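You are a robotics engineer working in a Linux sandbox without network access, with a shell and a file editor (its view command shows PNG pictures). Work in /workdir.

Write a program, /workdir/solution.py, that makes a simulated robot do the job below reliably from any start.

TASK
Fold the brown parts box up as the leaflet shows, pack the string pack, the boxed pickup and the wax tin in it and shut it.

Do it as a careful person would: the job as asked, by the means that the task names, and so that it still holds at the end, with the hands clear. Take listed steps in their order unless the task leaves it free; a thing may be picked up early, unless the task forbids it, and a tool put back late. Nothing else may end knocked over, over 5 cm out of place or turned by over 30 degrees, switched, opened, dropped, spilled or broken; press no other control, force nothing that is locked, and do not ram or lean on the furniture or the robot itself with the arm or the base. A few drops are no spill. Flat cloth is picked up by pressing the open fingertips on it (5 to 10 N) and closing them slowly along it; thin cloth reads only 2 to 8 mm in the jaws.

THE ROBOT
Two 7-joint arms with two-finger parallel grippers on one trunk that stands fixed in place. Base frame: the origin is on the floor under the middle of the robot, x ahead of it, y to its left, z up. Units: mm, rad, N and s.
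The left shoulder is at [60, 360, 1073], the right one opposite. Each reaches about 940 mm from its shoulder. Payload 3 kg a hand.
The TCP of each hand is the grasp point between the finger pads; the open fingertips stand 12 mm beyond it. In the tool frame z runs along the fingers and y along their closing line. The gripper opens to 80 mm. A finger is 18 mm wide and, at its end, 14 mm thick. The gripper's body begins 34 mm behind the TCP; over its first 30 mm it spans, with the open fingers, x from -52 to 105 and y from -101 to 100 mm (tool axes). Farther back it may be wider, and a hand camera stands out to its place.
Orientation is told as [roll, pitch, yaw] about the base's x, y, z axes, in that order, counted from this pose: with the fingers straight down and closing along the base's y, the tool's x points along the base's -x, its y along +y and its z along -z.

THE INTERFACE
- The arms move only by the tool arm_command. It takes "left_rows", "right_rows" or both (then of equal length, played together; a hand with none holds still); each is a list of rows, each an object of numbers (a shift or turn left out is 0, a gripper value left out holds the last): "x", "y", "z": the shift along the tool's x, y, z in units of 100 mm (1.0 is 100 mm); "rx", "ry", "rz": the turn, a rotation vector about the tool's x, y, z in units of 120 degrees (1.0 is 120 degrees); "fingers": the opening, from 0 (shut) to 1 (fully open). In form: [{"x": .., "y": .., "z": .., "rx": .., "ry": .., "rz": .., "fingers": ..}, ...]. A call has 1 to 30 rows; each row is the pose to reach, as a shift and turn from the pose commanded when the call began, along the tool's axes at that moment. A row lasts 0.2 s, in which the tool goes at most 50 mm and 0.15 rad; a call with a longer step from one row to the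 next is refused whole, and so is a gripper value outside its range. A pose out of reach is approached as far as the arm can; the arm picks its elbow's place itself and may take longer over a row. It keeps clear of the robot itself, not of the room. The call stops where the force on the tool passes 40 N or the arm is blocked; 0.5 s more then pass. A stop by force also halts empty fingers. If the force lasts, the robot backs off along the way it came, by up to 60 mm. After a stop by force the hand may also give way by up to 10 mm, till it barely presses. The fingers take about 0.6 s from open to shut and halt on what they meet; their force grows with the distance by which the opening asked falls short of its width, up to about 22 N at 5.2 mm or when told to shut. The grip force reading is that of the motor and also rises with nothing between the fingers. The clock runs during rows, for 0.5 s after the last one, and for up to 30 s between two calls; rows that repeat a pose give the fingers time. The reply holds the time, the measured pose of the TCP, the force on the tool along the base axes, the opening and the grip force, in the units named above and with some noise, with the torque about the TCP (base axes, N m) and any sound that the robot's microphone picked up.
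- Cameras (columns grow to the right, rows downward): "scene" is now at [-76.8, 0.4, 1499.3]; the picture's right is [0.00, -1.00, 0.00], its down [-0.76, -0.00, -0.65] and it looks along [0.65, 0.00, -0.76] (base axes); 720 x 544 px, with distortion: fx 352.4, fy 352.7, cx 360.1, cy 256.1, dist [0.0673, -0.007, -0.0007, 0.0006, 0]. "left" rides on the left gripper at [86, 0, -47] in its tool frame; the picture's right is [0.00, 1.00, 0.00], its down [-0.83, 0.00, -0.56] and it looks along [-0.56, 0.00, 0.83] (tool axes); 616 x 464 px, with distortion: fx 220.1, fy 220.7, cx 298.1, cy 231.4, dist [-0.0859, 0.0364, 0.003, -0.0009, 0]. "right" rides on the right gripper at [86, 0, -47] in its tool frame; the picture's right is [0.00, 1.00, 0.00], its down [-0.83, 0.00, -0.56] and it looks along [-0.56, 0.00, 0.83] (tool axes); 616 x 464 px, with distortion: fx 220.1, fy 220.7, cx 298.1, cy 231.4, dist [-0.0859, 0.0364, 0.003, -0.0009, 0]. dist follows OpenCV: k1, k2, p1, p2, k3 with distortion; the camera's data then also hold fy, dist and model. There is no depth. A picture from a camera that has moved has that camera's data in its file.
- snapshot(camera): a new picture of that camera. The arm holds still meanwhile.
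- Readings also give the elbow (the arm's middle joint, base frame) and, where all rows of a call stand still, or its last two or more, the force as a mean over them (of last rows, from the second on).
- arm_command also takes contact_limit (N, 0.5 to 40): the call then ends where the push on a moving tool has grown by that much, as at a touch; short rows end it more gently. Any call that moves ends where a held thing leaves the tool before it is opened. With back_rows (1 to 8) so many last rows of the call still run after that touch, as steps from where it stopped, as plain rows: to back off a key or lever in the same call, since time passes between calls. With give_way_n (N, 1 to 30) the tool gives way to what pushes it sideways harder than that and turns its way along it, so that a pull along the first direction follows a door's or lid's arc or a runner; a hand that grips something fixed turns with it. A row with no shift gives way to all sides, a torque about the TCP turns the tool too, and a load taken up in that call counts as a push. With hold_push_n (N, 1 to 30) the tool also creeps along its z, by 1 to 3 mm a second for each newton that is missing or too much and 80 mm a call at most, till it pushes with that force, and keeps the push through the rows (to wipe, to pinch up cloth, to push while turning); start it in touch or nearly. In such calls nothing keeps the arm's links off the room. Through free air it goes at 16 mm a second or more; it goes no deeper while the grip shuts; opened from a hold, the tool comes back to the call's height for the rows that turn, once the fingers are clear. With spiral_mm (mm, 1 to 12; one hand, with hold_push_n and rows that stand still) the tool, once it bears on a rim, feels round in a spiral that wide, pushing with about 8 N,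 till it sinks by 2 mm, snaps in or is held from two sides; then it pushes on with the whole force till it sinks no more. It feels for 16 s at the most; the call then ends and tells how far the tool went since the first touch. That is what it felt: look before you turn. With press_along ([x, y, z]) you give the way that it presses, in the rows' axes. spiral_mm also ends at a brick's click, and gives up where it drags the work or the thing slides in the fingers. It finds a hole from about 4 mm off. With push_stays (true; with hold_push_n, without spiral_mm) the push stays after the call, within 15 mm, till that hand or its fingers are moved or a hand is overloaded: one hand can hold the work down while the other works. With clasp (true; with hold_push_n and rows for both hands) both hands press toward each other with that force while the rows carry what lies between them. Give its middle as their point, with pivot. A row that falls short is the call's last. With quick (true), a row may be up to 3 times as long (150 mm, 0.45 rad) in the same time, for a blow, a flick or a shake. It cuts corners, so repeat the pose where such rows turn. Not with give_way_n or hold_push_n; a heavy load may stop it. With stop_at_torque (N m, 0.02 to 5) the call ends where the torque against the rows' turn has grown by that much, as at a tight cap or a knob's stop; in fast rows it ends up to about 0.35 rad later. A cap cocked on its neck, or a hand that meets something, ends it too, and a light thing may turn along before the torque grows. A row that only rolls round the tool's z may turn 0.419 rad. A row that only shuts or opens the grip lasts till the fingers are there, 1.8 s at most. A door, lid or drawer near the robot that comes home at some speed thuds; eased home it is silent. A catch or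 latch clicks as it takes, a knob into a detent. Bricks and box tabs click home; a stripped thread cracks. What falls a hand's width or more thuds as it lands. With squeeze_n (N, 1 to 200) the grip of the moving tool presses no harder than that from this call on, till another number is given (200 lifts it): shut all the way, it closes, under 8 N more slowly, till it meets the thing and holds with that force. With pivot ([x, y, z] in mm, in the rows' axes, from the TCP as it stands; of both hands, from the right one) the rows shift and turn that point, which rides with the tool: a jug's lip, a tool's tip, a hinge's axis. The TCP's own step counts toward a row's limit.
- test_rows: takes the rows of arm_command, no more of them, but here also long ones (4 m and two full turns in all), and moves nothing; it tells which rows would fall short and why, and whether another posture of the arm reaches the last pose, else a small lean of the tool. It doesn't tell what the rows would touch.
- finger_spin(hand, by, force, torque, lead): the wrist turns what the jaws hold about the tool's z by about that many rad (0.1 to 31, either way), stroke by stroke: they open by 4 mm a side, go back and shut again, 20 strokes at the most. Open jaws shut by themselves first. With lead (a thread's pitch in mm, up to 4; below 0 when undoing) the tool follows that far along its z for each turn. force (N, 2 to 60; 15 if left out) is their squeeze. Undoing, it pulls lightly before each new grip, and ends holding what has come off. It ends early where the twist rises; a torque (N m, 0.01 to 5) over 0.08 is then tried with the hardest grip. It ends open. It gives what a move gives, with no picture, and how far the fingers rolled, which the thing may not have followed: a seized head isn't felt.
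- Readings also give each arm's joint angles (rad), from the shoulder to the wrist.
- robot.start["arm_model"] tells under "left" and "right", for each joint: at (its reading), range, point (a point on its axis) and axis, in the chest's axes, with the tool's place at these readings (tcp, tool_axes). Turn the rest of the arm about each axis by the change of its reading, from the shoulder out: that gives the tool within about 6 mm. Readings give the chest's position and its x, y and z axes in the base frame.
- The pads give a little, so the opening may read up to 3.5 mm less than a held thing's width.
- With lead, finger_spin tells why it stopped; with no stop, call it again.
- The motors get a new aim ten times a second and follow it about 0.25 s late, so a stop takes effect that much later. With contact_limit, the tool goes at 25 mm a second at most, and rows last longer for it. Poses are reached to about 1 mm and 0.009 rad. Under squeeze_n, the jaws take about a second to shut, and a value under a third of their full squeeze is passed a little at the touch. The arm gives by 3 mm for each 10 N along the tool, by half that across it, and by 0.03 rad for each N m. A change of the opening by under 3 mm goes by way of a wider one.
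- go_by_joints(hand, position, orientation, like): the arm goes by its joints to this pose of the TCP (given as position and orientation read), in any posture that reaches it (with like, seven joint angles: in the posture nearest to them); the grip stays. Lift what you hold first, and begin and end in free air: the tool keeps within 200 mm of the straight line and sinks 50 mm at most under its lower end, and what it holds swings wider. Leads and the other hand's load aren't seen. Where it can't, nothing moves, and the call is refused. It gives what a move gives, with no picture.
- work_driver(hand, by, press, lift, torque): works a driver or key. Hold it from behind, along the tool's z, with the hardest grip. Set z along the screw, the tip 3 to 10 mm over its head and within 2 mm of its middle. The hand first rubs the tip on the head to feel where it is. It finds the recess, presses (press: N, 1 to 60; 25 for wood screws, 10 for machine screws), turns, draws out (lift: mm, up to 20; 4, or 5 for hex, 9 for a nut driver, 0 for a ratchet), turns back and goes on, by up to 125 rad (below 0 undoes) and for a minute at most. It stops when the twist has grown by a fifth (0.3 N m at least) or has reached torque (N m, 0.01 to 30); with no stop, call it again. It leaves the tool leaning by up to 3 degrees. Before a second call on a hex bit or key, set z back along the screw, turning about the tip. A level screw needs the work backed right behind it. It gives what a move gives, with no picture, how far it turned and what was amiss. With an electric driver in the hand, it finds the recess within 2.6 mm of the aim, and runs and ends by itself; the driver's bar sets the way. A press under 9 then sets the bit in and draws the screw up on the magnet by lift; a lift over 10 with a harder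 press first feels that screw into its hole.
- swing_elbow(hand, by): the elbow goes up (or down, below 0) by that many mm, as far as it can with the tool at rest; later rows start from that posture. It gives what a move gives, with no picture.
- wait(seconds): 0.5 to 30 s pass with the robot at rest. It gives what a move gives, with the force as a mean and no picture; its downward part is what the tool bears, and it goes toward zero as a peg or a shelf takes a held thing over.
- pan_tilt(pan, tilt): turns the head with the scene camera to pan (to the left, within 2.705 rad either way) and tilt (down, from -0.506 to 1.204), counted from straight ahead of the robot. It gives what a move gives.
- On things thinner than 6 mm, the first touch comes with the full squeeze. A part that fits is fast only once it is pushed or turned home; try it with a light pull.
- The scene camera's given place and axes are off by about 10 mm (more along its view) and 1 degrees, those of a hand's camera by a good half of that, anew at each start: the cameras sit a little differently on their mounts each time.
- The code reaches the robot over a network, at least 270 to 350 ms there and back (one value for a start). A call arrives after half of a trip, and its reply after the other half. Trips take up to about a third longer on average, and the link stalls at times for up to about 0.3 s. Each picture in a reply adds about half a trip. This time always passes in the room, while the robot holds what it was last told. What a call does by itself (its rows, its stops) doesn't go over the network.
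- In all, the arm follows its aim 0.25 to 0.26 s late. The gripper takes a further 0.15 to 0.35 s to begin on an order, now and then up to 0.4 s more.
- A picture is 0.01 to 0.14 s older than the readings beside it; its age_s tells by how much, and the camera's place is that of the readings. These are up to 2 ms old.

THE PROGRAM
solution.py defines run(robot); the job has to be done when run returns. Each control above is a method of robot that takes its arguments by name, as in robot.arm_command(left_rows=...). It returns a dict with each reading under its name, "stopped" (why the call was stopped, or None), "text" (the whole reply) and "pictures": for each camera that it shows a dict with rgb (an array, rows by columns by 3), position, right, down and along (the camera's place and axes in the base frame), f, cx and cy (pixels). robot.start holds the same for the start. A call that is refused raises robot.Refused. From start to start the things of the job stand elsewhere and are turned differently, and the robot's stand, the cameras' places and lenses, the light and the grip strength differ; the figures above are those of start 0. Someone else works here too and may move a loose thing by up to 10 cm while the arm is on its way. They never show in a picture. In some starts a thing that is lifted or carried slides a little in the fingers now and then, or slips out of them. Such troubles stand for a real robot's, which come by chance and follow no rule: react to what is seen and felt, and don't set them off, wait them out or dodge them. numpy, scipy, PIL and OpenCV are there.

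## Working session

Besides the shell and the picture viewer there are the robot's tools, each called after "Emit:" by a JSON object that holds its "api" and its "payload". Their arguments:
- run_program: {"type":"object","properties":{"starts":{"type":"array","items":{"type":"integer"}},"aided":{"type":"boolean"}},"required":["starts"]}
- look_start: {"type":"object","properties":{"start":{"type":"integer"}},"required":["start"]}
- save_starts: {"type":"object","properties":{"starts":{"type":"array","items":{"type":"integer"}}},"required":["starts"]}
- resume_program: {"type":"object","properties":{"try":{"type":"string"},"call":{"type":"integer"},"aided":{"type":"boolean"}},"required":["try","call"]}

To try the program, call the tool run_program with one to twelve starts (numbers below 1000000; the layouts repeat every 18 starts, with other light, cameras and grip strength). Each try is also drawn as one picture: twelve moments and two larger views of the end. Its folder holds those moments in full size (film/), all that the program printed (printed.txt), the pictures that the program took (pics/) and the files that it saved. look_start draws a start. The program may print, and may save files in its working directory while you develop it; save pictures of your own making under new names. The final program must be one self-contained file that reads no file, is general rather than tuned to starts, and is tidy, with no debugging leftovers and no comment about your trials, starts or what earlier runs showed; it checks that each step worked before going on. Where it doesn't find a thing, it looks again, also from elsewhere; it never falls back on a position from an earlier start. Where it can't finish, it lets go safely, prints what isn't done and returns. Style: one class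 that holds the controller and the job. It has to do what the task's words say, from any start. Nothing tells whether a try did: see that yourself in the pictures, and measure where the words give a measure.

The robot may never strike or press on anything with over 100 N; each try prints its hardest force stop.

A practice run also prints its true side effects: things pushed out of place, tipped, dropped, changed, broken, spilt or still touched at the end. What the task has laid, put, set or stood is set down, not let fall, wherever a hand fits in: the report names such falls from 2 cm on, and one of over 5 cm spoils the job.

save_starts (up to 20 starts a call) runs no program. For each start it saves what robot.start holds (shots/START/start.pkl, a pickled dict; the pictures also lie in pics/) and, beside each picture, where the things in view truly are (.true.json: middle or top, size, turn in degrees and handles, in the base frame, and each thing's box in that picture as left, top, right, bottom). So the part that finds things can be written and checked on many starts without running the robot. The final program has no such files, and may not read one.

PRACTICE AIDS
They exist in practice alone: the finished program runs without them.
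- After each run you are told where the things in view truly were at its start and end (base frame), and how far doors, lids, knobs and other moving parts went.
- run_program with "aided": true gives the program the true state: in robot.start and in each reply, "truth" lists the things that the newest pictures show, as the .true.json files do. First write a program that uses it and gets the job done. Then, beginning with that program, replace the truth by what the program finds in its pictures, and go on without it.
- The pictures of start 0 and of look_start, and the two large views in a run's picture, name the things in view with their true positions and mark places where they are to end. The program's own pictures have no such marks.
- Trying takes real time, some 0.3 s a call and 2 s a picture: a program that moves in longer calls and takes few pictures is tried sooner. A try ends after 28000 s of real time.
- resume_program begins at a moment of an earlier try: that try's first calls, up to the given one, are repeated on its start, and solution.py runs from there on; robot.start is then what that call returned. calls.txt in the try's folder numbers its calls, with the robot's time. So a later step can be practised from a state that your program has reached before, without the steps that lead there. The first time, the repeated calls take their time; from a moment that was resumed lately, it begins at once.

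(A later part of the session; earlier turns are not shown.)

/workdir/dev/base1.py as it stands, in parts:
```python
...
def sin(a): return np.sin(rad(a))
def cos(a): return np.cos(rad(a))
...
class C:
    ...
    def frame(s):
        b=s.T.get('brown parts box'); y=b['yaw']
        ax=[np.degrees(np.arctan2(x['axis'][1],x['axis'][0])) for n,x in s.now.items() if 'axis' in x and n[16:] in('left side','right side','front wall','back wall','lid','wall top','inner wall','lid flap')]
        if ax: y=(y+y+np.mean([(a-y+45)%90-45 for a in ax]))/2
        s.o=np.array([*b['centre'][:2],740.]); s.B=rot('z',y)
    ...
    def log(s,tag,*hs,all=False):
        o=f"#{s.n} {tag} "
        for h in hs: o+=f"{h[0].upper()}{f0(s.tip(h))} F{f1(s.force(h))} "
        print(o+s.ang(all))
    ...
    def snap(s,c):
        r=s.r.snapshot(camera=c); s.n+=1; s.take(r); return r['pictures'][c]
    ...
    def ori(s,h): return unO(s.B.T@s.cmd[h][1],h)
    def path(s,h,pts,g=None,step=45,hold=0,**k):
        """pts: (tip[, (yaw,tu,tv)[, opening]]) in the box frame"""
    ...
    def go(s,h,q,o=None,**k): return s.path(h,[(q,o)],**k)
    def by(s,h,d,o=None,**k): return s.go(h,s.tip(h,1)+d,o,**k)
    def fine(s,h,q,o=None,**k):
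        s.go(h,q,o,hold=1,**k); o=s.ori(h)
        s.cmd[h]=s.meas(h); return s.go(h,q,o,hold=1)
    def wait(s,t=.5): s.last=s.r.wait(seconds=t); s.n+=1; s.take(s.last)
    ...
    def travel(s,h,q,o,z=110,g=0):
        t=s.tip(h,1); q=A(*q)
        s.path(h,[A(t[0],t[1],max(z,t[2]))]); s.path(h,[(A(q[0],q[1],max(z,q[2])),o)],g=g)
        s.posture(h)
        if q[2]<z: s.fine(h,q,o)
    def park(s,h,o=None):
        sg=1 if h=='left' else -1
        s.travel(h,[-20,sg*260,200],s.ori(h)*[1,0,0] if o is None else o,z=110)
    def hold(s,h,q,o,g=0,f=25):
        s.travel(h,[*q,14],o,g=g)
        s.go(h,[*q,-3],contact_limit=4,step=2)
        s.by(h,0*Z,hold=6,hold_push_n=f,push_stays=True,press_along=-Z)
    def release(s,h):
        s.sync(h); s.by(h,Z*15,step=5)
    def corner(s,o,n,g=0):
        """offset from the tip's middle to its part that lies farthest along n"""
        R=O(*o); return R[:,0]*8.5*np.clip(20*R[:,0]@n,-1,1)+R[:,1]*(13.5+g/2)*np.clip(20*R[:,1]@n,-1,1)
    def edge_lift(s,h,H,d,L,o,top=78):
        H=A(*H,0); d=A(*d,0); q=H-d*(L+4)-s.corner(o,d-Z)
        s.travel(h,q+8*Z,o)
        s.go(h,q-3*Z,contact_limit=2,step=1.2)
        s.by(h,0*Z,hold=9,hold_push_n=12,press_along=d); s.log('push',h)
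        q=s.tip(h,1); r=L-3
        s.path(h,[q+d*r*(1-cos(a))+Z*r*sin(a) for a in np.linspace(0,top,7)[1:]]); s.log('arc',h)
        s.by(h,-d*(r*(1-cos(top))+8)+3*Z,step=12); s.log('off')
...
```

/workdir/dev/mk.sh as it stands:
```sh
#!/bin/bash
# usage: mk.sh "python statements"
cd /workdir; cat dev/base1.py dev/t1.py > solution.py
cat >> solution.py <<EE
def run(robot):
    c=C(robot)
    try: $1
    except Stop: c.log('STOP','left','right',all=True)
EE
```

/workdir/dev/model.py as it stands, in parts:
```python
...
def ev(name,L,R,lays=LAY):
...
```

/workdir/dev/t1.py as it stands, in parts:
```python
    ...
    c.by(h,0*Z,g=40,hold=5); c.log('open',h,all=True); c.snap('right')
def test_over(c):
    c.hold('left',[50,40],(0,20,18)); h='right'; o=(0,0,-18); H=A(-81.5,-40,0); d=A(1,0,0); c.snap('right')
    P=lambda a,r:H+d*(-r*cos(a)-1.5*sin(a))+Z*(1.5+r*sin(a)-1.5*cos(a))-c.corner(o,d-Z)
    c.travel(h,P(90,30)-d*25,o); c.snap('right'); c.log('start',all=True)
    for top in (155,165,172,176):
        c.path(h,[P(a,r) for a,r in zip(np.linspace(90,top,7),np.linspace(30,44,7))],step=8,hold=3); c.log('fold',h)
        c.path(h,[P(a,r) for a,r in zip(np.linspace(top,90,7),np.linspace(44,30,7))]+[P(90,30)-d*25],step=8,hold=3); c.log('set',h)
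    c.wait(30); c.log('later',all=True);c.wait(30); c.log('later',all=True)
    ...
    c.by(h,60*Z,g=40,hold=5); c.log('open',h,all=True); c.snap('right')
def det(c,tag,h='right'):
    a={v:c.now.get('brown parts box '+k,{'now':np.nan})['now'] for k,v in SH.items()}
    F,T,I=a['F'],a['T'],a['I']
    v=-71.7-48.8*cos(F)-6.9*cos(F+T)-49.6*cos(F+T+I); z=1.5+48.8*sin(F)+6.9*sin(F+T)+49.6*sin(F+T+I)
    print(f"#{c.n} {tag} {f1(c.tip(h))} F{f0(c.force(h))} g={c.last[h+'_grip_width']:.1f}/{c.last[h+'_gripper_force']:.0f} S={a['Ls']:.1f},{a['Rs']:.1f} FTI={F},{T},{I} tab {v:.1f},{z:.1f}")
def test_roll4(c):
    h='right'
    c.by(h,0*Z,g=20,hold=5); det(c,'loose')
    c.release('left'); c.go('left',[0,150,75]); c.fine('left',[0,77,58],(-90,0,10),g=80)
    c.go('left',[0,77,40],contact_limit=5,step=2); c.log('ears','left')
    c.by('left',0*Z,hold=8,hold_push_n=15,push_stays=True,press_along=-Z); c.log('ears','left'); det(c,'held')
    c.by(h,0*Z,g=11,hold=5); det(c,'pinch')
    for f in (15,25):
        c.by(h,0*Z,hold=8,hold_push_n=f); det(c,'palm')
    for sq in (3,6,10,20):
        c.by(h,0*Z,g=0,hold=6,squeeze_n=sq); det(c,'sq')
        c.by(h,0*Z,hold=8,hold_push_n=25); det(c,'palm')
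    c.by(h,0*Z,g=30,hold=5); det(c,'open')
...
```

Emit:
{"api": "resume_program", "payload": {"try": "023_start3", "call": 188, "aided": true}}

```text
start 3: the program ran to its end; ended at 460 s after 19 calls; force stops 0; side effects: order right back ear is still touched; order left back ear is still touched; order roll is still touched; picture: runs/026_start3/film.png
truly, at the start (base frame, mm): brown parts box middle [488.0, -1.0, 741.0], turned -3.0 degrees; string pack middle [741.0, 136.0, 748.0], turned 98.0 degrees; brown parts box inside top [488.0, 1.0, 743.0], turned -3.0 degrees; boxed pickup middle [748.0, 3.0, 750.0], turned 65.0 degrees; wax tin middle [707.0, -123.0, 749.0], turned -172.0 degrees; brown parts box right lid wing middle [592.0, 185.0, 741.0], turned to 0.0 degrees (shut 90.0, open 0.0); brown parts box lid flap middle [500.0, 273.0, 741.0], turned to 0.0 degrees (shut 90.0, open 0.0); brown parts box lid middle [496.0, 186.0, 741.0], turned to -0.0 degrees (shut 90.0, open 0.0); brown parts box right back ear middle [598.0, 90.0, 741.0], turned to 0.0 degrees (shut 90.0, open 0.0); brown parts box inner wall middle [481.0, -152.0, 741.0], turned to 0.0 degrees (shut 90.0, open 0.0); brown parts box wall top middle [482.0, -125.0, 741.0], turned to -0.0 degrees (shut 90.0, open 0.0); brown parts box back wall middle [492.0, 95.0, 741.0], turned to -0.0 degrees (shut 90.0, open 0.0); brown parts box front wall middle [483.0, -97.0, 741.0], turned to -0.0 degrees (shut 90.0, open 0.0); brown parts box right front ear middle [589.0, -103.0, 741.0], turned to -0.0 degrees (shut 90.0, open 0.0); brown parts box left lid wing middle [401.0, 194.0, 741.0], turned to 0.0 degrees (shut 90.0, open 0.0); pin block middle [768.0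, 465.0, 749.0], turned -90.0 degrees
truly, at the end (base frame, mm): brown parts box middle [490.0, -9.0, 741.0], turned -1.0 degrees; string pack middle [741.0, 136.0, 748.0], turned 98.0 degrees; brown parts box inside top [490.0, -8.0, 743.0], turned -1.0 degrees; boxed pickup middle [748.0, 3.0, 750.0], turned 65.0 degrees; wax tin middle [707.0, -123.0, 749.0], turned -172.0 degrees; brown parts box front wall middle [489.0, -81.0, 766.0], turned to 89.4 degrees (shut 90.0, open 0.0); brown parts box inner wall middle [489.0, -74.0, 767.0], turned to 90.8 degrees (shut 90.0, open 0.0); brown parts box wall top middle [489.0, -78.0, 791.0], turned to 88.4 degrees (shut 90.0, open 0.0); brown parts box left front ear middle [437.0, -77.0, 765.0], turned to 89.6 degrees (shut 90.0, open 0.0); brown parts box right front ear middle [541.0, -78.0, 766.0], turned to 89.6 degrees (shut 90.0, open 0.0); brown parts box back wall middle [491.0, 87.0, 741.0], turned to 0.1 degrees (shut 90.0, open 0.0); brown parts box right back ear middle [546.0, 65.0, 766.0], turned to 75.4 degrees (shut 90.0, open 0.0); brown parts box left back ear middle [437.0, 66.0, 765.0], turned to 76.2 degrees (shut 90.0, open 0.0); brown parts box left side middle [409.0, -8.0, 766.0], turned to 91.2 degrees (shut 90.0, open 0.0); brown parts box right side middle [571.0, -11.0, 766.0], turned to 90.0 degrees (shut 90.0, open 0.0); brown parts box lid middle [493.0, 178.0, 742.0], turned to -0.1 degrees (shut 90.0, open 0.0)
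truly, parts that move: brown parts box right lid wing turns from 90 (shut) to 0 (open) degrees: 0 at the start, 0 to 0 on the way, 0 at the end; brown parts box lid flap turns from 90 (shut) to 0 (open) degrees: 0 at the start, 0 to 0 on the way, 0 at the end; brown parts box lid turns from 90 (shut) to 0 (open) degrees: -0 at the start, -0.3 to -0 on the way, -0.1 at the end; brown parts box right back ear turns from 90 (shut) to 0 (open) degrees: 0 at the start, 0 to 76.7 on the way, 75.4 at the end; brown parts box inner wall turns from 90 (shut) to 0 (open) degrees: 0 at the start, 0 to 118.8 on the way, 90.8 at the end; brown parts box wall top turns from 90 (shut) to 0 (open) degrees: -0 at the start, -0 to 88.7 on the way, 88.4 at the end; brown parts box back wall turns from 90 (shut) to 0 (open) degrees: -0 at the start, -0 to 1.2 on the way, 0.1 at the end; brown parts box front wall turns from 90 (shut) to 0 (open) degrees: -0 at the start, -0 to 90.5 on the way, 89.4 at the end
#2 up [-0.5 -58.9 11.7] F[2 -3 -1] g=34.6/1 S=90.5,87.3 FTI=88.0,42.2,106.2 tab -41.5,14.2
#3 palm [0.8 -57.3 9.7] F[-1 -1 13] g=34.6/0 S=90.4,88.1 FTI=86.9,47.6,98.6 tab -39.7,15.5
#4 palm [0.8 -57.2 8.9] F[-1 -2 20] g=34.4/0 S=90.6,88.4 FTI=87.4,59.2,88.7 tab -39.9,13.3
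#5 palm [1.2 -57.0 7.5] F[-2 -4 28] g=34.4/2 S=90.8,88.9 FTI=86.9,72.0,76.2 tab -39.5,12.0
#6 palm [1.3 -56.9 7.3] F[-2 -3 31] g=34.5/3 S=90.8,89.1 FTI=86.9,74.3,73.6 tab -39.2,11.9
   !#7 stopped in row 3 (right hand): the held thing left the tool; the commanded pose is now the measured one
#8 up [-0.1 -58.3 12.2] F[-1 -3 -0] g=34.4/3 S=90.7,89.1 FTI=86.6,56.1,90.6 tab -39.5,14.6
   !#9 stopped in row 3 (right hand): the held thing left the tool; the commanded pose is now the measured one
#10 sq [-0.1 -61.0 12.0] F[1 -5 -0] g=26.4/4 S=90.8,89.0 FTI=88.4,54.1,103.2 tab -47.2,9.3
   !#11 stopped in row 3 (right hand): the held thing left the tool; the commanded pose is now the measured one
#12 sq [0.6 -63.3 11.3] F[-1 1 -0] g=19.2/1 S=90.7,88.9 FTI=89.2,56.1,109.9 tab -54.0,6.3
#13 sq [0.7 -68.0 11.5] F[2 -3 -1] g=8.8/39 S=90.9,89.1 FTI=90.4,61.3,118.3 tab -65.3,4.0
#14 sq [0.4 -68.2 11.6] F[-0 0 1] g=9.1/24 S=91.2,89.4 FTI=90.5,60.7,118.8 tab -65.2,4.0
#15 palm [0.4 -68.4 10.7] F[-2 -1 19] g=9.1/24 S=91.2,89.5 FTI=90.4,61.3,118.3 tab -65.3,4.0
#16 palm [0.5 -68.5 10.2] F[-1 -1 28] g=9.1/25 S=91.2,89.7 FTI=90.3,63.4,116.3 tab -65.3,3.8
   !#17 heard: click, click
#17 open [-0.8 -67.2 5.4] F[-2 1 28] g=13.0/0 S=91.2,89.9 FTI=90.5,88.4,92.1 tab -65.2,0.8
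#18 palm [-0.8 -67.3 5.4] F[-2 0 28] g=13.0/0 S=91.2,90.0 FTI=90.4,88.7,91.8 tab -65.2,0.8
#19 open [-2.5 -69.7 5.5] F[2 1 5] g=30.2/0 S=91.2,90.0 FTI=89.4,88.4,90.8 tab -64.1,1.0
```

```bash
cd /workdir
cd dev; python3 - <<'E'
from model import *
ev('nearwing lift',((50,225,3),(0,20,18)),((-130,200,0),(0,0,-15)))
ev('nearwing fold',((50,225,3),(0,20,18)),((-50,200,8),(0,-8,-15)))
ev('nearwing fold',((55,235,3),(0,30,18)),((-50,195,8),(0,-5,-15)))
ev('farwing lift',((130,215,0),(-180,0,18)),((-20,205,3),(0,0,-15)))
ev('farwing fold',((50,220,8),(-180,8,20)),((-50,200,3),(0,-8,-15)))
ev('farwing fold y0',((50,220,8),(0,30,18)),((-55,200,3),(0,-5,-15)))
ev('flap lift',((0,305,0),(-90,0,0)),((0,140,3),(90,0,0)))
ev('flap 110',((0,250,30),(-90,0,10)),((0,135,3),(90,0,0)))
ev('flap 170',((0,226,8),(-90,0,12)),((0,130,3),(90,0,0)))
ev('flap 170b',((0,226,8),(-90,0,12)),((0,105,3),(90,0,0)))
E
```

```text
nearwing lift 70 71 71 71 70 71 71 71 71 70 71 71 71 71 71 71 71 71
nearwing fold 9 9 9 9 9 9 9 9 9 9 9 9 9 9 9 9 9 9
nearwing fold 26 26 26 26 26 26 26 26 26 26l~ 11L! 26 26 26 26 26 26 26
farwing lift -6 -3 0 -4 -6 0 28 6 22 -8 -7 -2 -3 5 13 3R! -4 -2
farwing fold 24 24 44l7 27 24 41l7 42 35 31 21 22 24 31 41l7 29 25 28 33
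farwing fold y0 20 20 21 20 20 20 20 20 21 20 9L! 20 20 20 21 20 20 20
flap lift 24 23 61l4 56 51 50 61 24l4 61 32 47 61 50 12 61 24R! 34 61
flap 110 2 -2 -12 10 14 -12 34 -41 30 19 30 34 9 -19 28 7R! 11 11
flap 170 -9 -19 -18 -3 3 -33 12 -50 12 3 12 12 -6 -43 12 -5r~ -4 -3
flap 170b 7 1 -0 13 19 -16 37 -27 35 25 36 37 11 -24 33 11 14 14
```

```bash
cd /workdir && python3 - <<'E'
s=open('dev/t1.py').read()
s=s[:s.index('def test_over')]+s[s.index('def det('):s.index('def test_roll4')]+'''def crease(c,h,H,d,L,o,o2,top,t=2):
    H=A(*H,0); d=A(*d,0); o=A(*o); o2=A(*o2); r=25
    c.fine(h,H-d*(L+2)+3*Z-c.corner(o,d-Z),o)
    pts=[(H+d*(-L*cos(a)-1.5*sin(a))+Z*max(3,L*sin(a)-(L-r))-c.corner(o,d-Z),o) for a in (30,45,60,75,90)]
    def P(a):
        oo=o+(o2-o)*np.clip((a-90)/30,0,1); rr=r+(L-4-r)*np.clip((a-90)/60,0,1)
        return (H+d*(-rr*cos(a)-1.5*sin(a))+Z*(1.5+rr*sin(a)-1.5*cos(a))-c.corner(oo,d-Z),oo)
    c.path(h,pts+[P(a) for a in np.linspace(90,top,8)[1:]],step=6); c.wait(t); c.log('fold',h)
    c.path(h,[P(a) for a in np.linspace(top,70,7)[1:]]+[(H-d*35+Z*70,o)],step=12); c.log('set')
def wings(c):
    c.by('right',80*Z); c.release('left'); c.park('right',(0,0,0)); c.park('left',(0,0,0)); c.snap('left'); c.frame(); c.log('start',all=True)
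    c.hold('left',[52,230],(0,25,18))
    c.edge_lift('right',[-77,205],[1,0],41,(0,0,-12)); c.frame()
    crease(c,'right',[-77,205],[1,0],41,(0,0,-12),(0,-5,-12),168)
    c.by('right',Z*60); c.release('left'); c.travel('left',[100,330,150],(-180,0,18)); c.frame()
    c.hold('right',[-45,205],(0,-5,-12)); c.log('hold','right')
    c.edge_lift('left',[77,205],[-1,0],41,(-180,0,18)); c.frame()
    crease(c,'left',[77,205],[-1,0],41,(-180,0,18),(-180,8,18),168)
    c.travel('left',[0,340,130],(-90,0,0)); c.release('right'); c.frame()
def flap(c):
    c.hold('right',[0,132],(90,0,0)); c.log('hold','right')
    c.edge_lift('left',[0,253.5],[0,-1],40,(-90,0,0)); c.frame()
    crease(c,'left',[0,253.5],[0,-1],40,(-90,0,0),(-90,0,14),158)
    c.travel('left',[0,340,130],(-90,0,0)); c.release('right'); c.park('right'); c.snap('scene'); c.log('end',all=True)
'''
open('dev/t1.py','w').write(s)
E
dev/mk.sh "wings(c); flap(c)"
```

```text
(no output)
```

Emit:
{"api": "resume_program", "payload": {"try": "026_start3", "call": 207, "aided": true}}

```text
start 3: the program ran to its end; ended at 632 s after 81 calls; force stops 0; side effects: none; picture: runs/027_start3/film.png
truly, at the start (base frame, mm): brown parts box middle [488.0, -1.0, 741.0], turned -3.0 degrees; string pack middle [741.0, 136.0, 748.0], turned 98.0 degrees; brown parts box inside top [488.0, 1.0, 743.0], turned -3.0 degrees; boxed pickup middle [748.0, 3.0, 750.0], turned 65.0 degrees; wax tin middle [707.0, -123.0, 749.0], turned -172.0 degrees; brown parts box right lid wing middle [592.0, 185.0, 741.0], turned to 0.0 degrees (shut 90.0, open 0.0); brown parts box lid flap middle [500.0, 273.0, 741.0], turned to 0.0 degrees (shut 90.0, open 0.0); brown parts box lid middle [496.0, 186.0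, 741.0], turned to -0.0 degrees (shut 90.0, open 0.0); brown parts box right back ear middle [598.0, 90.0, 741.0], turned to 0.0 degrees (shut 90.0, open 0.0); brown parts box inner wall middle [481.0, -152.0, 741.0], turned to 0.0 degrees (shut 90.0, open 0.0); brown parts box wall top middle [482.0, -125.0, 741.0], turned to -0.0 degrees (shut 90.0, open 0.0); brown parts box back wall middle [492.0, 95.0, 741.0], turned to -0.0 degrees (shut 90.0, open 0.0); brown parts box front wall middle [483.0, -97.0, 741.0], turned to -0.0 degrees (shut 90.0, open 0.0); brown parts box right front ear middle [589.0, -103.0, 741.0], turned to -0.0 degrees (shut 90.0, open 0.0); brown parts box left lid wing middle [401.0, 194.0, 741.0], turned to 0.0 degrees (shut 90.0, open 0.0); pin block middle [768.0, 465.0, 749.0], turned -90.0 degrees
truly, at the end (base frame, mm): brown parts box middle [495.0, -10.0, 742.0], turned 1.0 degrees; string pack middle [741.0, 136.0, 748.0], turned 98.0 degrees; brown parts box inside top [495.0, -8.0, 743.0], turned 1.0 degrees; boxed pickup middle [748.0, 3.0, 750.0], turned 65.0 degrees; wax tin middle [707.0, -123.0, 749.0], turned -172.0 degrees; brown parts box lid flap middle [493.0, 244.0, 762.0], turned to 89.5 degrees (shut 90.0, open 0.0); brown parts box right lid wing middle [570.0, 181.0, 760.0], turned to 92.1 degrees (shut 90.0, open 0.0); brown parts box lid middle [494.0, 177.0, 741.0], turned to 0.0 degrees (shut 90.0, open 0.0); brown parts box left lid wing middle [418.0, 180.0, 760.0], turned to 94.4 degrees (shut 90.0, open 0.0); brown parts box wall top middle [496.0, -78.0, 791.0], turned to 88.1 degrees (shut 90.0, open 0.0); brown parts box front wall middle [496.0, -82.0, 766.0], turned to 89.4 degrees (shut 90.0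, open 0.0); brown parts box inner wall middle [496.0, -74.0, 767.0], turned to 91.1 degrees (shut 90.0, open 0.0); brown parts box back wall middle [494.0, 86.0, 742.0], turned to -0.0 degrees (shut 90.0, open 0.0); brown parts box right back ear middle [549.0, 66.0, 766.0], turned to 75.5 degrees (shut 90.0, open 0.0); brown parts box left back ear middle [440.0, 65.0, 766.0], turned to 76.0 degrees (shut 90.0, open 0.0); brown parts box left side middle [414.0, -11.0, 766.0], turned to 91.0 degrees (shut 90.0, open 0.0)
truly, parts that move: brown parts box right lid wing turns from 90 (shut) to 0 (open) degrees: 0 at the start, 0 to 162.7 on the way, 92.1 at the end; brown parts box lid flap turns from 90 (shut) to 0 (open) degrees: 0 at the start, 0 to 158.2 on the way, 89.5 at the end; brown parts box lid turns from 90 (shut) to 0 (open) degrees: -0 at the start, -0.3 to 0.2 on the way, 0 at the end; brown parts box right back ear turns from 90 (shut) to 0 (open) degrees: 0 at the start, 0 to 76.7 on the way, 75.5 at the end; brown parts box inner wall turns from 90 (shut) to 0 (open) degrees: 0 at the start, 0 to 118.8 on the way, 91.1 at the end; brown parts box wall top turns from 90 (shut) to 0 (open) degrees: -0 at the start, -0 to 88.7 on the way, 88.1 at the end; brown parts box back wall turns from 90 (shut) to 0 (open) degrees: -0 at the start, -0.1 to 1.2 on the way, -0 at the end; brown parts box front wall turns from 90 (shut) to 0 (open) degrees: -0 at the start, -0 to 90.5 on the way, 89.4 at the end
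#8 start box[0 0 1]y-1t0 Ls=91 Rs=90 LFe=90 LBe=76 RBe=76 F=89 T=88 I=91 B=0 Lid=-0 Lw=1 Rw=1 Fl=0 
#20 push R[-126 220 3] F[-11.7 -0.2 2.8] box[1 0 2]y-1t0 
#21 arc R[-91 220 41] F[-2.4 0.3 2.9] box[7 -1 2]y-1t0 Lw=76 
#22 off box[7 -1 2]y0t0 Lw=36 
#26 fold R[-52 218 13] F[-0.6 0.5 3.5] box[1 0 2]y0t0 Lw=166 
#27 set box[1 0 2]y0t0 Lw=94 
#39 hold R[-43 205 4] F[-3.8 -7.0 24.7] box[0 0 2]y0t0 
#45 push L[125 195 5] F[11.8 -0.1 -1.5] box[0 1 2]y0t0 
#46 arc L[91 196 43] F[2.6 -0.3 1.5] box[0 1 2]y0t0 Rw=82 
#47 off box[0 1 2]y0t0 Rw=40 
   !#50 the left forearm leant on something, up to 4 N
#51 fold L[52 192 16] F[0.6 0.7 2.7] box[0 1 2]y0t0 Rw=163 
#52 set box[0 1 2]y0t0 Rw=92 
#62 hold R[1 133 2] F[-5.2 -7.8 25.3] box[0 0 2]y0t0 
#68 push L[1 304 0] F[-1.0 10.0 -0.2] box[1 1 2]y0t0 
#69 arc L[1 272 41] F[-5.7 6.6 17.1] box[1 1 2]y0t0 Fl=79 
#70 off box[1 1 2]y0t0 Fl=38 
#74 fold L[-1 228 14] F[0.8 0.9 1.0] box[0 0 2]y0t0 Fl=158 
#75 set box[0 0 2]y0t0 Fl=90 
#81 end box[-1 -1 2]y1t0 Ls=91 Rs=90 LFe=90 LBe=76 RBe=76 F=89 T=88 I=91 B=-0 Lid=0 Lw=94 Rw=92 Fl=90
```

```bash
cd /workdir && cat >> dev/t1.py <<'E'
def back(c):
    h='left'; c.frame()
    c.travel(h,[0,-68.3,70],(0,0,0),g=30); c.snap(h); c.frame(); c.fine(h,[0,-68.3,22])
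    c.by(h,0*Z,g=0,hold=5); c.log('pinch',h)
    P=lambda a,dz=0:(A(0,71.8-140.1*cos(a)+20.5*sin(a),1.5+dz+140.1*sin(a)+20.5*cos(a)),(0,0,a))
    for a in (30,60,80,90):
        c.path(h,[P(b,1) for b in np.arange(c.ori(h)[2],a+.1,5)],step=15); c.log('tilt',h)
    c.wait(3)
    c.path(h,[P(b,1) for b in np.linspace(90,0,16)],step=20); c.log('down',h)
    c.by(h,0*Z,g=30,hold=5); c.by(h,60*Z); c.snap('scene'); c.log('end',all=True)
def lidpt(B,L,r): return A(0,71.8+48.9*cos(B)+r*cos(B+L)+1.5*sin(B+L),1.5+48.9*sin(B)+r*sin(B+L)-1.5*cos(B+L))
def shut(c):
    h='left'; c.frame()
    c.travel(h,[0,225,200],(-90,0,10),z=200); c.fine(h,[0,225,100])
    o=(90,0,-35); c.travel('right',A(0,-90,44)-c.corner(o,A(0,1,0)),o); c.snap('right'); c.frame(); c.go('right',A(0,-74.5,44)-c.corner(o,A(0,1,0))); c.log('stop','right')
    for B,L,r,tv in ((50,0,110,30),(70,3,90,35),(88,8,70,35),(88,25,60,30),(88,40,55,20),(88,48,55,15),(88,56,55,10),(88,65,55,5),(86,72,55,0),(86,78,55,-3),(87,84,55,-3),(88,92,55,-3)):
        o=(-90,0,tv); c.go(h,lidpt(B,L,r)-c.corner(o,A(0,-1,-1)),o,step=12); c.snap('right'); c.log(f'lid {B} {L}',h)
    c.wait(2); c.by(h,80*Z); c.snap('right'); c.log('end',all=True)
E
dev/mk.sh "c.snap('scene'); back(c); shut(c)"
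```

```text
(no output)
```

Emit:
{"api": "resume_program", "payload": {"try": "027_start3", "call": 288, "aided": true}}

```text
start 3: the program ran to its end; ended at 710 s after 55 calls; force stops 0; side effects: order lid is still touched; picture: runs/028_start3/film.png
truly, at the start (base frame, mm): brown parts box middle [488.0, -1.0, 741.0], turned -3.0 degrees; string pack middle [741.0, 136.0, 748.0], turned 98.0 degrees; brown parts box inside top [488.0, 1.0, 743.0], turned -3.0 degrees; boxed pickup middle [748.0, 3.0, 750.0], turned 65.0 degrees; wax tin middle [707.0, -123.0, 749.0], turned -172.0 degrees; brown parts box right lid wing middle [592.0, 185.0, 741.0], turned to 0.0 degrees (shut 90.0, open 0.0); brown parts box lid flap middle [500.0, 273.0, 741.0], turned to 0.0 degrees (shut 90.0, open 0.0); brown parts box lid middle [496.0, 186.0, 741.0], turned to -0.0 degrees (shut 90.0, open 0.0); brown parts box right back ear middle [598.0, 90.0, 741.0], turned to 0.0 degrees (shut 90.0, open 0.0); brown parts box inner wall middle [481.0, -152.0, 741.0], turned to 0.0 degrees (shut 90.0, open 0.0); brown parts box wall top middle [482.0, -125.0, 741.0], turned to -0.0 degrees (shut 90.0, open 0.0); brown parts box back wall middle [492.0, 95.0, 741.0], turned to -0.0 degrees (shut 90.0, open 0.0); brown parts box front wall middle [483.0, -97.0, 741.0], turned to -0.0 degrees (shut 90.0, open 0.0); brown parts box right front ear middle [589.0, -103.0, 741.0], turned to -0.0 degrees (shut 90.0, open 0.0); brown parts box left lid wing middle [401.0, 194.0, 741.0], turned to 0.0 degrees (shut 90.0, open 0.0); pin block middle [768.0, 465.0, 749.0], turned -90.0 degrees
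truly, at the end (base frame, mm): brown parts box middle [491.0, -12.0, 741.0], turned 1.0 degrees; string pack middle [741.0, 136.0, 748.0], turned 98.0 degrees; brown parts box inside top [491.0, -10.0, 743.0], turned 1.0 degrees; boxed pickup middle [748.0, 3.0, 750.0], turned 65.0 degrees; wax tin middle [707.0, -123.0, 749.0], turned -172.0 degrees; brown parts box wall top middle [493.0, -81.0, 791.0], turned to 76.8 degrees (shut 90.0, open 0.0); brown parts box front wall middle [493.0, -84.0, 766.0], turned to 89.6 degrees (shut 90.0, open 0.0); brown parts box inner wall middle [493.0, -77.0, 768.0], turned to 102.2 degrees (shut 90.0, open 0.0); brown parts box lid flap middle [491.0, -25.0, 885.0], turned to 80.3 degrees (shut 90.0, open 0.0); brown parts box lid middle [490.0, 32.0, 842.0], turned to 53.0 degrees (shut 90.0, open 0.0); brown parts box left front ear middle [440.0, -82.0, 767.0], turned to 89.6 degrees (shut 90.0, open 0.0); brown parts box right lid wing middle [567.0, 18.0, 833.0], turned to 92.1 degrees (shut 90.0, open 0.0); brown parts box left lid wing middle [415.0, 14.0, 833.0], turned to 94.3 degrees (shut 90.0, open 0.0); brown parts box right side middle [573.0, -10.0, 766.0], turned to 88.7 degrees (shut 90.0, open 0.0); brown parts box left side middle [409.0, -14.0, 766.0], turned to 88.7 degrees (shut 90.0, open 0.0); brown parts box back wall middle [489.0, 66.0, 765.0], turned to 74.2 degrees (shut 90.0, open 0.0)
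truly, parts that move: brown parts box right lid wing turns from 90 (shut) to 0 (open) degrees: 0 at the start, 0 to 162.7 on the way, 92.1 at the end; brown parts box lid flap turns from 90 (shut) to 0 (open) degrees: 0 at the start, 0 to 158.2 on the way, 80.3 at the end; brown parts box lid turns from 90 (shut) to 0 (open) degrees: -0 at the start, -0.1 to 73.2 on the way, 53 at the end; brown parts box right back ear turns from 90 (shut) to 0 (open) degrees: 0 at the start, 0 to 90.2 on the way, 90.2 at the end; brown parts box inner wall turns from 90 (shut) to 0 (open) degrees: 0 at the start, 0 to 102.6 on the way, 102.2 at the end; brown parts box wall top turns from 90 (shut) to 0 (open) degrees: -0 at the start, -0 to 88.4 on the way, 76.8 at the end; brown parts box back wall turns from 90 (shut) to 0 (open) degrees: -0 at the start, -0.1 to 90.6 on the way, 74.2 at the end; brown parts box front wall turns from 90 (shut) to 0 (open) degrees: -0 at the start, -0 to 90.6 on the way, 89.6 at the end
#9 pinch L[2 -69 22] F[-0.9 -0.2 0.4] box[-0 -1 2]y1t0 Ls=91 Rs=90 LFe=90 LBe=76 RBe=76 F=90 T=88 I=93 Rw=92 
#10 tilt L[3 -40 90] F[-1.0 -1.3 4.4] box[1 13 42]y1t25 Ls=89 B=14 Lid=12 
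#11 tilt L[2 19 135] F[-0.3 -4.0 10.0] box[-0 56 72]y1t43 LBe=78 RBe=77 B=17 Lid=26 
#12 tilt L[2 66 148] F[2.2 -5.2 17.5] box[-1 98 80]y1t50 RBe=79 B=21 Lid=29 
#13 tilt L[2 89 148] F[0.3 -5.9 20.3] box[-0 120 78]y1t52 LBe=81 RBe=81 T=85 I=95 B=27 Lid=25 
#15 down L[1 -69 22] F[0.9 1.6 5.8] box[-2 -1 1]y1t0 LBe=84 RBe=84 T=78 I=103 B=37 Lid=9 
#18 end box[-2 -1 1]y1t0 Ls=89 Rs=89 LFe=90 LBe=84 RBe=84 F=90 T=77 I=102 B=37 Lid=9 Rw=92 
#28 stop R[1 -82 39] F[-0.6 0.2 0.4] box[0 0 1]y1t0 Lw=94 Fl=89 
#30 lid 50 0 L[0 181 120] F[0.1 1.6 -0.4] box[-0 -2 1]y1t0 B=43 Lid=12 
#32 lid 70 3 L[0 124 129] F[0.4 0.3 0.6] box[-0 -2 1]y1t0 B=63 
#34 lid 88 8 L[-1 75 115] F[-0.1 0.8 0.6] box[-0 -2 1]y1t0 LBe=89 RBe=89 B=82 Lid=16 
#36 lid 88 25 L[-1 58 102] F[0.6 1.2 0.6] box[-0 -2 1]y1t0 B=90 Lid=20 
#38 lid 88 40 L[-0 48 93] F[0.6 0.8 3.0] box[-0 -2 1]y1t0 Lid=34 
#40 lid 88 48 L[-0 44 89] F[-0.2 1.2 1.7] box[-1 -2 1]y1t0 Lid=41 
#42 lid 88 56 L[0 39 83] F[0.6 0.9 2.3] box[-0 -2 1]y1t0 Lid=49 
#44 lid 88 65 L[1 35 77] F[0.7 2.2 1.0] box[-0 -2 1]y1t0 Lid=59 
#46 lid 86 72 L[1 34 74] F[1.0 0.4 2.6] box[-0 -1 1]y1t0 Lid=64 
#48 lid 86 78 L[0 32 68] F[2.0 0.2 2.2] box[-1 -1 1]y1t0 Lid=71 
#50 lid 87 84 L[1 30 66] F[-2.7 5.8 13.4] box[-0 -2 1]y1t0 Lid=73 Fl=81 
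#52 lid 88 92 L[1 30 66] F[-6.3 12.3 28.6] box[-0 -2 1]y1t0 
#55 end box[-2 -1 1]y1t0 Ls=89 Rs=89 LFe=90 F=90 T=77 I=102 B=74 Lid=53 Lw=94 Rw=92 Fl=80
```

```bash
cd /workdir && cat >> dev/t1.py <<'E'
def shut2(c):
    h='left'; c.frame(); o=(90,0,-35); V=c.corner(o,A(0,1,0))
    c.path('right',[A(0,-80,44)-V,A(0,-80,72)-V,A(0,-56,72)-V],step=10); c.log('tuck','right')
    for B,L,r,tv in ((88,80,55,-3),(88,85,55,-3),(89,90,55,-3),(89,95,55,-3),(89,97,55,-3)):
        o=(-90,0,tv); c.go(h,lidpt(B,L,r)-c.corner(o,A(0,-1,-1)),o,step=12); c.snap('right'); c.log(f'lid {B} {L}',h)
        if L==85: c.by('right',A(0,-40,10))
    c.wait(2); c.by(h,80*Z); c.snap('right'); c.log('end',all=True); c.wait(30); c.snap('right'); c.log('end',all=True)
E
dev/mk.sh "c.snap('right'); shut2(c)"
```

```text
(no output)
```

Emit:
{"api": "resume_program", "payload": {"try": "028_start3", "call": 334, "aided": true}}

```text
start 3: the program ran to its end; ended at 748 s after 18 calls; force stops 0; side effects: order lid is still touched; picture: runs/029_start3/film.png
truly, at the start (base frame, mm): brown parts box middle [488.0, -1.0, 741.0], turned -3.0 degrees; string pack middle [741.0, 136.0, 748.0], turned 98.0 degrees; brown parts box inside top [488.0, 1.0, 743.0], turned -3.0 degrees; boxed pickup middle [748.0, 3.0, 750.0], turned 65.0 degrees; wax tin middle [707.0, -123.0, 749.0], turned -172.0 degrees; brown parts box right lid wing middle [592.0, 185.0, 741.0], turned to 0.0 degrees (shut 90.0, open 0.0); brown parts box lid flap middle [500.0, 273.0, 741.0], turned to 0.0 degrees (shut 90.0, open 0.0); brown parts box lid middle [496.0, 186.0, 741.0], turned to -0.0 degrees (shut 90.0, open 0.0); brown parts box right back ear middle [598.0, 90.0, 741.0],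 turned to 0.0 degrees (shut 90.0, open 0.0); brown parts box inner wall middle [481.0, -152.0, 741.0], turned to 0.0 degrees (shut 90.0, open 0.0); brown parts box wall top middle [482.0, -125.0, 741.0], turned to -0.0 degrees (shut 90.0, open 0.0); brown parts box back wall middle [492.0, 95.0, 741.0], turned to -0.0 degrees (shut 90.0, open 0.0); brown parts box front wall middle [483.0, -97.0, 741.0], turned to -0.0 degrees (shut 90.0, open 0.0); brown parts box right front ear middle [589.0, -103.0, 741.0], turned to -0.0 degrees (shut 90.0, open 0.0); brown parts box left lid wing middle [401.0, 194.0, 741.0], turned to 0.0 degrees (shut 90.0, open 0.0); pin block middle [768.0, 465.0, 749.0], turned -90.0 degrees
truly, at the end (base frame, mm): brown parts box middle [492.0, -27.0, 741.0], turned 1.0 degrees; string pack middle [741.0, 136.0, 748.0], turned 98.0 degrees; brown parts box inside top [492.0, -25.0, 743.0], turned 1.0 degrees; boxed pickup middle [748.0, 3.0, 750.0], turned 65.0 degrees; wax tin middle [707.0, -123.0, 749.0], turned -172.0 degrees; brown parts box lid middle [491.0, 25.0, 841.0], turned to 58.1 degrees (shut 90.0, open 0.0); brown parts box wall top middle [493.0, -95.0, 791.0], turned to 76.8 degrees (shut 90.0, open 0.0); brown parts box lid flap middle [492.0, -30.0, 884.0], turned to 90.0 degrees (shut 90.0, open 0.0); brown parts box front wall middle [493.0, -99.0, 766.0], turned to 89.6 degrees (shut 90.0, open 0.0); brown parts box inner wall middle [493.0, -91.0, 768.0], turned to 102.2 degrees (shut 90.0, open 0.0); brown parts box right lid wing middle [568.0, 10.0, 833.0], turned to 92.0 degrees (shut 90.0, open 0.0); brown parts box left lid wing middle [416.0, 7.0, 833.0], turned to 94.1 degrees (shut 90.0, open 0.0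); brown parts box back wall middle [490.0, 54.0, 764.0], turned to 67.3 degrees (shut 90.0, open 0.0); brown parts box right back ear middle [545.0, 43.0, 766.0], turned to 88.0 degrees (shut 90.0, open 0.0); brown parts box left back ear middle [436.0, 42.0, 766.0], turned to 88.0 degrees (shut 90.0, open 0.0); brown parts box right side middle [573.0, -25.0, 766.0], turned to 89.5 degrees (shut 90.0, open 0.0)
truly, parts that move: brown parts box right lid wing turns from 90 (shut) to 0 (open) degrees: 0 at the start, 0 to 92.1 on the way, 92 at the end; brown parts box lid flap turns from 90 (shut) to 0 (open) degrees: 0 at the start, 0 to 134.9 on the way, 90 at the end; brown parts box lid turns from 90 (shut) to 0 (open) degrees: -0 at the start, -0 to 92.4 on the way, 58.1 at the end; brown parts box right back ear turns from 90 (shut) to 0 (open) degrees: 0 at the start, 0 to 90.1 on the way, 88 at the end; brown parts box inner wall turns from 90 (shut) to 0 (open) degrees: 0 at the start, 0 to 102.6 on the way, 102.2 at the end; brown parts box wall top turns from 90 (shut) to 0 (open) degrees: -0 at the start, -0 to 88.1 on the way, 76.8 at the end; brown parts box back wall turns from 90 (shut) to 0 (open) degrees: -0 at the start, -0 to 90.5 on the way, 67.3 at the end; brown parts box front wall turns from 90 (shut) to 0 (open) degrees: -0 at the start, -0 to 90.6 on the way, 89.6 at the end
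#2 tuck R[2 -61 68] F[-0.3 -1.0 -0.3] box[-0 -1 1]y1t0 Ls=89 Rs=89 LBe=90 RBe=90 F=90 T=77 I=102 B=90 Lid=64 Lw=94 Rw=92 Fl=110 
#4 lid 88 80 L[1 30 66] F[-0.6 3.1 6.1] box[-0 -2 1]y1t0 Lid=74 Fl=128 
#6 lid 88 85 L[1 30 64] F[0.3 4.1 11.9] box[-0 -2 1]y1t0 Lid=76 Fl=135 
#9 lid 89 90 L[-1 27 55] F[-0.5 0.9 2.3] box[-2 -2 1]y1t0 Lid=87 Fl=93 
#11 lid 89 95 L[-1 27 51] F[0.1 1.1 4.2] box[-2 -2 1]y1t0 Lid=92 Fl=90 
#13 lid 89 97 L[-1 27 50] F[-1.2 0.9 4.8] box[-2 -2 1]y1t0 
#16 end box[-1 -15 1]y1t0 Ls=89 Rs=90 LBe=88 RBe=88 F=90 T=77 I=102 B=67 Lid=58 Lw=94 Rw=92 Fl=90 
#18 end box[-1 -15 1]y1t0 Ls=89 Rs=90 LBe=88 RBe=88 F=90 T=77 I=102 B=67 Lid=58 Lw=94 Rw=92 Fl=90
```

```bash
cd /workdir
python3 - <<'E'
s=open('dev/t1.py').read()
s=s[:s.index('def shut(c)')]+'''def earpinch(c,h='right'):
    c.by('right',80*Z); c.release('left'); c.hold('left',[0,215],(-90,0,8),g=80,f=20); c.snap('left'); c.frame()
    for su in (-1,1):
        o=(90,0,0); c.travel(h,[su*69.5,102,12],o,g=36); c.snap(h); c.frame()
        c.go(h,[su*69.5,40,12],step=10); c.log('sweep',h)
        c.path(h,[(A(su*72,40,12),o,24),(A(su*77.5,40,12),o,11)],step=1,hold=6,g=36); det(c,'pinch'); c.log('pinch',h)
        c.by(h,0*Z,g=36,hold=3); c.path(h,[A(su*69.5,40,12),A(su*69.5,90,12),A(su*69.5,90,70)],step=15); c.snap(h); c.log('set')
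def shut(c):
    h='left'; c.frame(); g=70
    def P(B,L,r,ro):
        o=(0,0,ro); return (lidpt(B,L,r)-c.corner(o,A(0,-1,1),g),o)
    c.travel(h,P(40,0,135,55)[0]+60*Z,(0,0,55),z=230,g=g); c.fine(h,*P(40,0,135,55))
    o=(90,0,-35); V=c.corner(o,A(0,1,0)); c.travel('right',A(0,-90,44)-V,o); c.snap('right'); c.frame(); c.go('right',A(0,-74.5,44)-V); c.log('stop','right')
    for B,L,r,ro in ((50,0,120,55),(70,3,110,55),(88,8,90,55),(88,25,78,55),(88,40,72,55),(88,48,70,52),(88,56,70,46),(88,62,70,40)):
        c.go(h,*P(B,L,r,ro),step=12); c.snap('right'); c.log(f'lid {B} {L}',h)
'''
s=s.replace("c.by('right',80*Z); c.release('left'); c.park('right',(0,0,0))","c.release('left'); c.park('right',(0,0,0))").replace("(-90,0,14),158)","(-90,0,0),91,t=.5)")
open('dev/t1.py','w').write(s)
E
dev/mk.sh "earpinch(c); wings(c); flap(c); back(c)"
```

```text
(no output)
```

Emit:
{"api": "resume_program", "payload": {"try": "026_start3", "call": 207, "aided": true}}

```text
start 3: the program ran to its end; ended at 717 s after 126 calls; force stops 0; side effects: none; picture: runs/030_start3/film.png
truly, at the start (base frame, mm): brown parts box middle [488.0, -1.0, 741.0], turned -3.0 degrees; string pack middle [741.0, 136.0, 748.0], turned 98.0 degrees; brown parts box inside top [488.0, 1.0, 743.0], turned -3.0 degrees; boxed pickup middle [748.0, 3.0, 750.0], turned 65.0 degrees; wax tin middle [707.0, -123.0, 749.0], turned -172.0 degrees; brown parts box right lid wing middle [592.0, 185.0, 741.0], turned to 0.0 degrees (shut 90.0, open 0.0); brown parts box lid flap middle [500.0, 273.0, 741.0], turned to 0.0 degrees (shut 90.0, open 0.0); brown parts box lid middle [496.0, 186.0, 741.0], turned to -0.0 degrees (shut 90.0, open 0.0); brown parts box right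 back ear middle [598.0, 90.0, 741.0], turned to 0.0 degrees (shut 90.0, open 0.0); brown parts box inner wall middle [481.0, -152.0, 741.0], turned to 0.0 degrees (shut 90.0, open 0.0); brown parts box wall top middle [482.0, -125.0, 741.0], turned to -0.0 degrees (shut 90.0, open 0.0); brown parts box back wall middle [492.0, 95.0, 741.0], turned to -0.0 degrees (shut 90.0, open 0.0); brown parts box front wall middle [483.0, -97.0, 741.0], turned to -0.0 degrees (shut 90.0, open 0.0); brown parts box right front ear middle [589.0, -103.0, 741.0], turned to -0.0 degrees (shut 90.0, open 0.0); brown parts box left lid wing middle [401.0, 194.0, 741.0], turned to 0.0 degrees (shut 90.0, open 0.0); pin block middle [768.0, 465.0, 749.0], turned -90.0 degrees
truly, at the end (base frame, mm): brown parts box middle [501.0, -12.0, 741.0], turned 2.0 degrees; string pack middle [741.0, 136.0, 748.0], turned 98.0 degrees; brown parts box inside top [500.0, -10.0, 743.0], turned 2.0 degrees; boxed pickup middle [748.0, 3.0, 750.0], turned 65.0 degrees; wax tin middle [707.0, -123.0, 749.0], turned -172.0 degrees; brown parts box wall top middle [503.0, -80.0, 791.0], turned to 83.8 degrees (shut 90.0, open 0.0); brown parts box inner wall middle [503.0, -76.0, 767.0], turned to 95.3 degrees (shut 90.0, open 0.0); brown parts box front wall middle [503.0, -83.0, 766.0], turned to 89.4 degrees (shut 90.0, open 0.0); brown parts box left front ear middle [451.0, -82.0, 766.0], turned to 89.6 degrees (shut 90.0, open 0.0); brown parts box left side middle [419.0, -15.0, 766.0], turned to 90.6 degrees (shut 90.0, open 0.0); brown parts box right side middle [582.0, -8.0, 766.0], turned to 89.8 degrees (shut 90.0, open 0.0); brown parts box left back ear middle [444.0, 52.0, 766.0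], turned to 96.0 degrees (shut 90.0, open 0.0); brown parts box right back ear middle [552.0, 56.0, 766.0], turned to 95.5 degrees (shut 90.0, open 0.0); brown parts box back wall middle [497.0, 80.0, 757.0], turned to 37.7 degrees (shut 90.0, open 0.0); brown parts box lid middle [494.0, 152.0, 812.0], turned to -0.4 degrees (shut 90.0, open 0.0); brown parts box left lid wing middle [419.0, 140.0, 828.0], turned to 94.6 degrees (shut 90.0, open 0.0)
truly, parts that move: brown parts box right lid wing turns from 90 (shut) to 0 (open) degrees: 0 at the start, 0 to 163.8 on the way, 92.8 at the end; brown parts box lid flap turns from 90 (shut) to 0 (open) degrees: 0 at the start, 0 to 93.4 on the way, 50.4 at the end; brown parts box lid turns from 90 (shut) to 0 (open) degrees: -0 at the start, -0.4 to 7.5 on the way, -0.4 at the end; brown parts box right back ear turns from 90 (shut) to 0 (open) degrees: 0 at the start, 0 to 170 on the way, 95.5 at the end; brown parts box inner wall turns from 90 (shut) to 0 (open) degrees: 0 at the start, 0 to 95.3 on the way, 95.3 at the end; brown parts box wall top turns from 90 (shut) to 0 (open) degrees: -0 at the start, -0 to 88.4 on the way, 83.8 at the end; brown parts box back wall turns from 90 (shut) to 0 (open) degrees: -0 at the start, -0.2 to 89 on the way, 37.7 at the end; brown parts box front wall turns from 90 (shut) to 0 (open) degrees: -0 at the start, -0 to 90.5 on the way, 89.4 at the end
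#15 sweep R[-69 39 13] F[0.1 -0.3 0.4] box[0 0 2]y-1t0 Ls=91 Rs=90 LBe=143 RBe=76 I=91 
#16 pinch [-76.9 38.2 12.6] F[2 -0 -0] g=10.9/1 S=91.0,90.1 FTI=nan,nan,90.9 tab nan,nan
#16 pinch R[-77 38 13] F[1.5 -0.5 -0.5] box[3 0 2]y0t0 LBe=172 
#19 set box[3 0 2]y0t0 LBe=97 
#25 sweep R[71 40 14] F[0.3 0.6 -0.2] box[0 0 2]y0t0 RBe=143 
#26 pinch [78.5 38.5 11.8] F[-1 -0 0] g=10.8/0 S=90.9,90.0 FTI=nan,nan,91.0 tab nan,nan
#26 pinch R[78 39 12] F[-1.0 -0.1 0.4] box[0 0 2]y0t0 RBe=170 
#29 set box[0 0 2]y0t0 RBe=97 
#36 start box[0 0 2]y0t0 Ls=91 Rs=90 LBe=97 RBe=97 F=89 T=88 I=91 B=-0 Lid=0 Lw=1 Rw=1 Fl=0 
#48 push R[-126 217 3] F[-12.5 -0.7 2.6] box[1 -1 2]y0t0 
#49 arc R[-92 217 41] F[-4.9 0.2 3.5] box[7 0 2]y0t0 Lw=75 
#50 off box[7 0 2]y0t0 Lw=36 
#54 fold R[-49 219 13] F[0.5 -0.3 2.8] box[3 -1 2]y1t0 Lw=166 
#55 set box[3 -1 2]y1t0 Lw=95 
#67 hold R[-44 206 4] F[-6.1 -9.3 24.0] box[0 0 2]y1t0 
#73 push L[125 193 6] F[12.4 -1.7 -0.6] box[0 1 2]y1t0 Rw=3 
#74 arc L[93 194 43] F[3.1 -0.8 2.2] box[1 1 2]y1t0 Rw=81 
#75 off box[1 1 2]y1t0 Rw=40 
#79 fold L[49 190 16] F[2.3 -0.2 1.3] box[0 1 2]y1t0 Rw=164 
#80 set box[0 1 2]y1t0 Rw=93 
  posture [-1.0 0.0 1.0 2.6 -0.1 0.5 -1.4] [-0.3 0.0 0.4 2.6 -0.0 0.5 -1.5] [-0.7 0.0 0.7 2.6 -0.0 0.5 -1.4] None
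#90 hold R[2 133 3] F[-7.2 -7.2 24.3] box[1 -0 2]y2t0 
#96 push L[2 304 -0] F[-1.5 12.4 3.6] box[1 -0 2]y2t0 
#97 arc L[2 272 40] F[-3.3 7.5 17.0] box[2 -0 2]y2t0 Fl=77 
#98 off box[2 -0 2]y2t0 Fl=37 
#102 fold L[-1 262 28] F[0.1 3.9 -0.5] box[0 0 2]y2t0 Fl=93 
#103 set box[0 0 2]y2t0 Fl=50 
#109 end box[-1 0 2]y2t0 Ls=91 Rs=90 LBe=97 RBe=97 F=89 T=88 I=91 B=-0 Lid=0 Lw=95 Rw=93 Fl=50 
#117 pinch L[-0 -69 22] F[-0.0 -0.1 -0.7] box[-0 -1 2]y2t0 LFe=90 I=93 
#118 tilt L[-1 -39 91] F[-0.0 -0.5 1.1] box[-1 12 41]y2t28 B=20 Lid=8 
#119 tilt L[-1 19 134] F[-0.2 -0.2 1.4] box[-1 38 65]y2t58 B=55 Lid=3 
#120 tilt L[0 67 143] F[0.8 -0.6 2.0] box[1 60 72]y2t78 B=78 Lid=0 
#121 tilt L[-0 92 142] F[0.2 0.9 1.9] box[-1 72 73]y2t89 B=89 
#123 down L[1 -69 24] F[0.1 0.7 0.9] box[1 -1 2]y2t0 T=85 I=95 B=38 
#126 end box[1 -1 1]y2t0 Ls=91 Rs=90 LFe=90 LBe=96 RBe=96 F=89 T=84 I=95 B=38 Lid=-0 Lw=95
```

```bash
cd /workdir && python3 - <<'E'
s=open('dev/t1.py').read()
s=s[:s.index('def shut(c)')]+'''def lidP(c,B,L,r,ro,g=70):
    o=(0,0,ro); return (lidpt(B,L,r)-c.corner(o,A(0,-1,1),g),o,g)
def shut(c):
    h='left'; c.frame(); P=lambda *a:lidP(c,*a)
    c.travel(h,[0,290,170],(0,0,55),z=210,g=0); c.fine(h,*P(30,0,140,55,0)[:2])
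    o=(90,0,-35); V=c.corner(o,A(0,1,0)); c.travel('right',A(0,-90,46)-V,o); c.snap('right'); c.frame(); c.go('right',A(0,-74.5,46)-V); c.log('stop','right')
    for w in ((42,0,122,55,0),(70,3,110,55,0),(88,8,90,55,70),(88,25,78,55),(88,40,72,55),(88,48,70,52),(88,56,70,46)):
        c.path(h,[P(*w)],step=12); c.snap('right'); c.log(f'lid {w[:2]}',h)
def shut2(c):
    h='left'; c.frame(); P=lambda *a:lidP(c,*a); o=(90,0,-35); V=c.corner(o,A(0,1,0))
    c.go('right',A(0,-110,46)-V); c.go('right',A(0,-110,72)-V)
    c.path(h,[P(86,68,78,38)],step=12); c.log('lid',h); c.snap('right'); c.log('',all=True)
    for v in (-80,-70,-62):
        c.go('right',A(0,v,72)-V,step=5); c.log('tuck','right','left')
    for L in (74,79,84):
        c.path(h,[P(86,L,78,106-L)],step=12); c.snap('right'); c.log('lid',h,'right')
    c.by('right',A(0,-40,10))
    for L in (90,95,98):
        c.path(h,[P(86,L,78,106-L)],step=12); c.snap('right'); c.log('lid',h)
    c.wait(2); c.by(h,A(0,6,6)); c.by(h,130*Z); c.snap('right'); c.log('end',all=True); c.wait(30); c.snap('right'); c.log('end',all=True)
'''
open('dev/t1.py','w').write(s)
E
dev/mk.sh "c.snap('scene'); shut(c); shut2(c)"
```

```text
(no output)
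```

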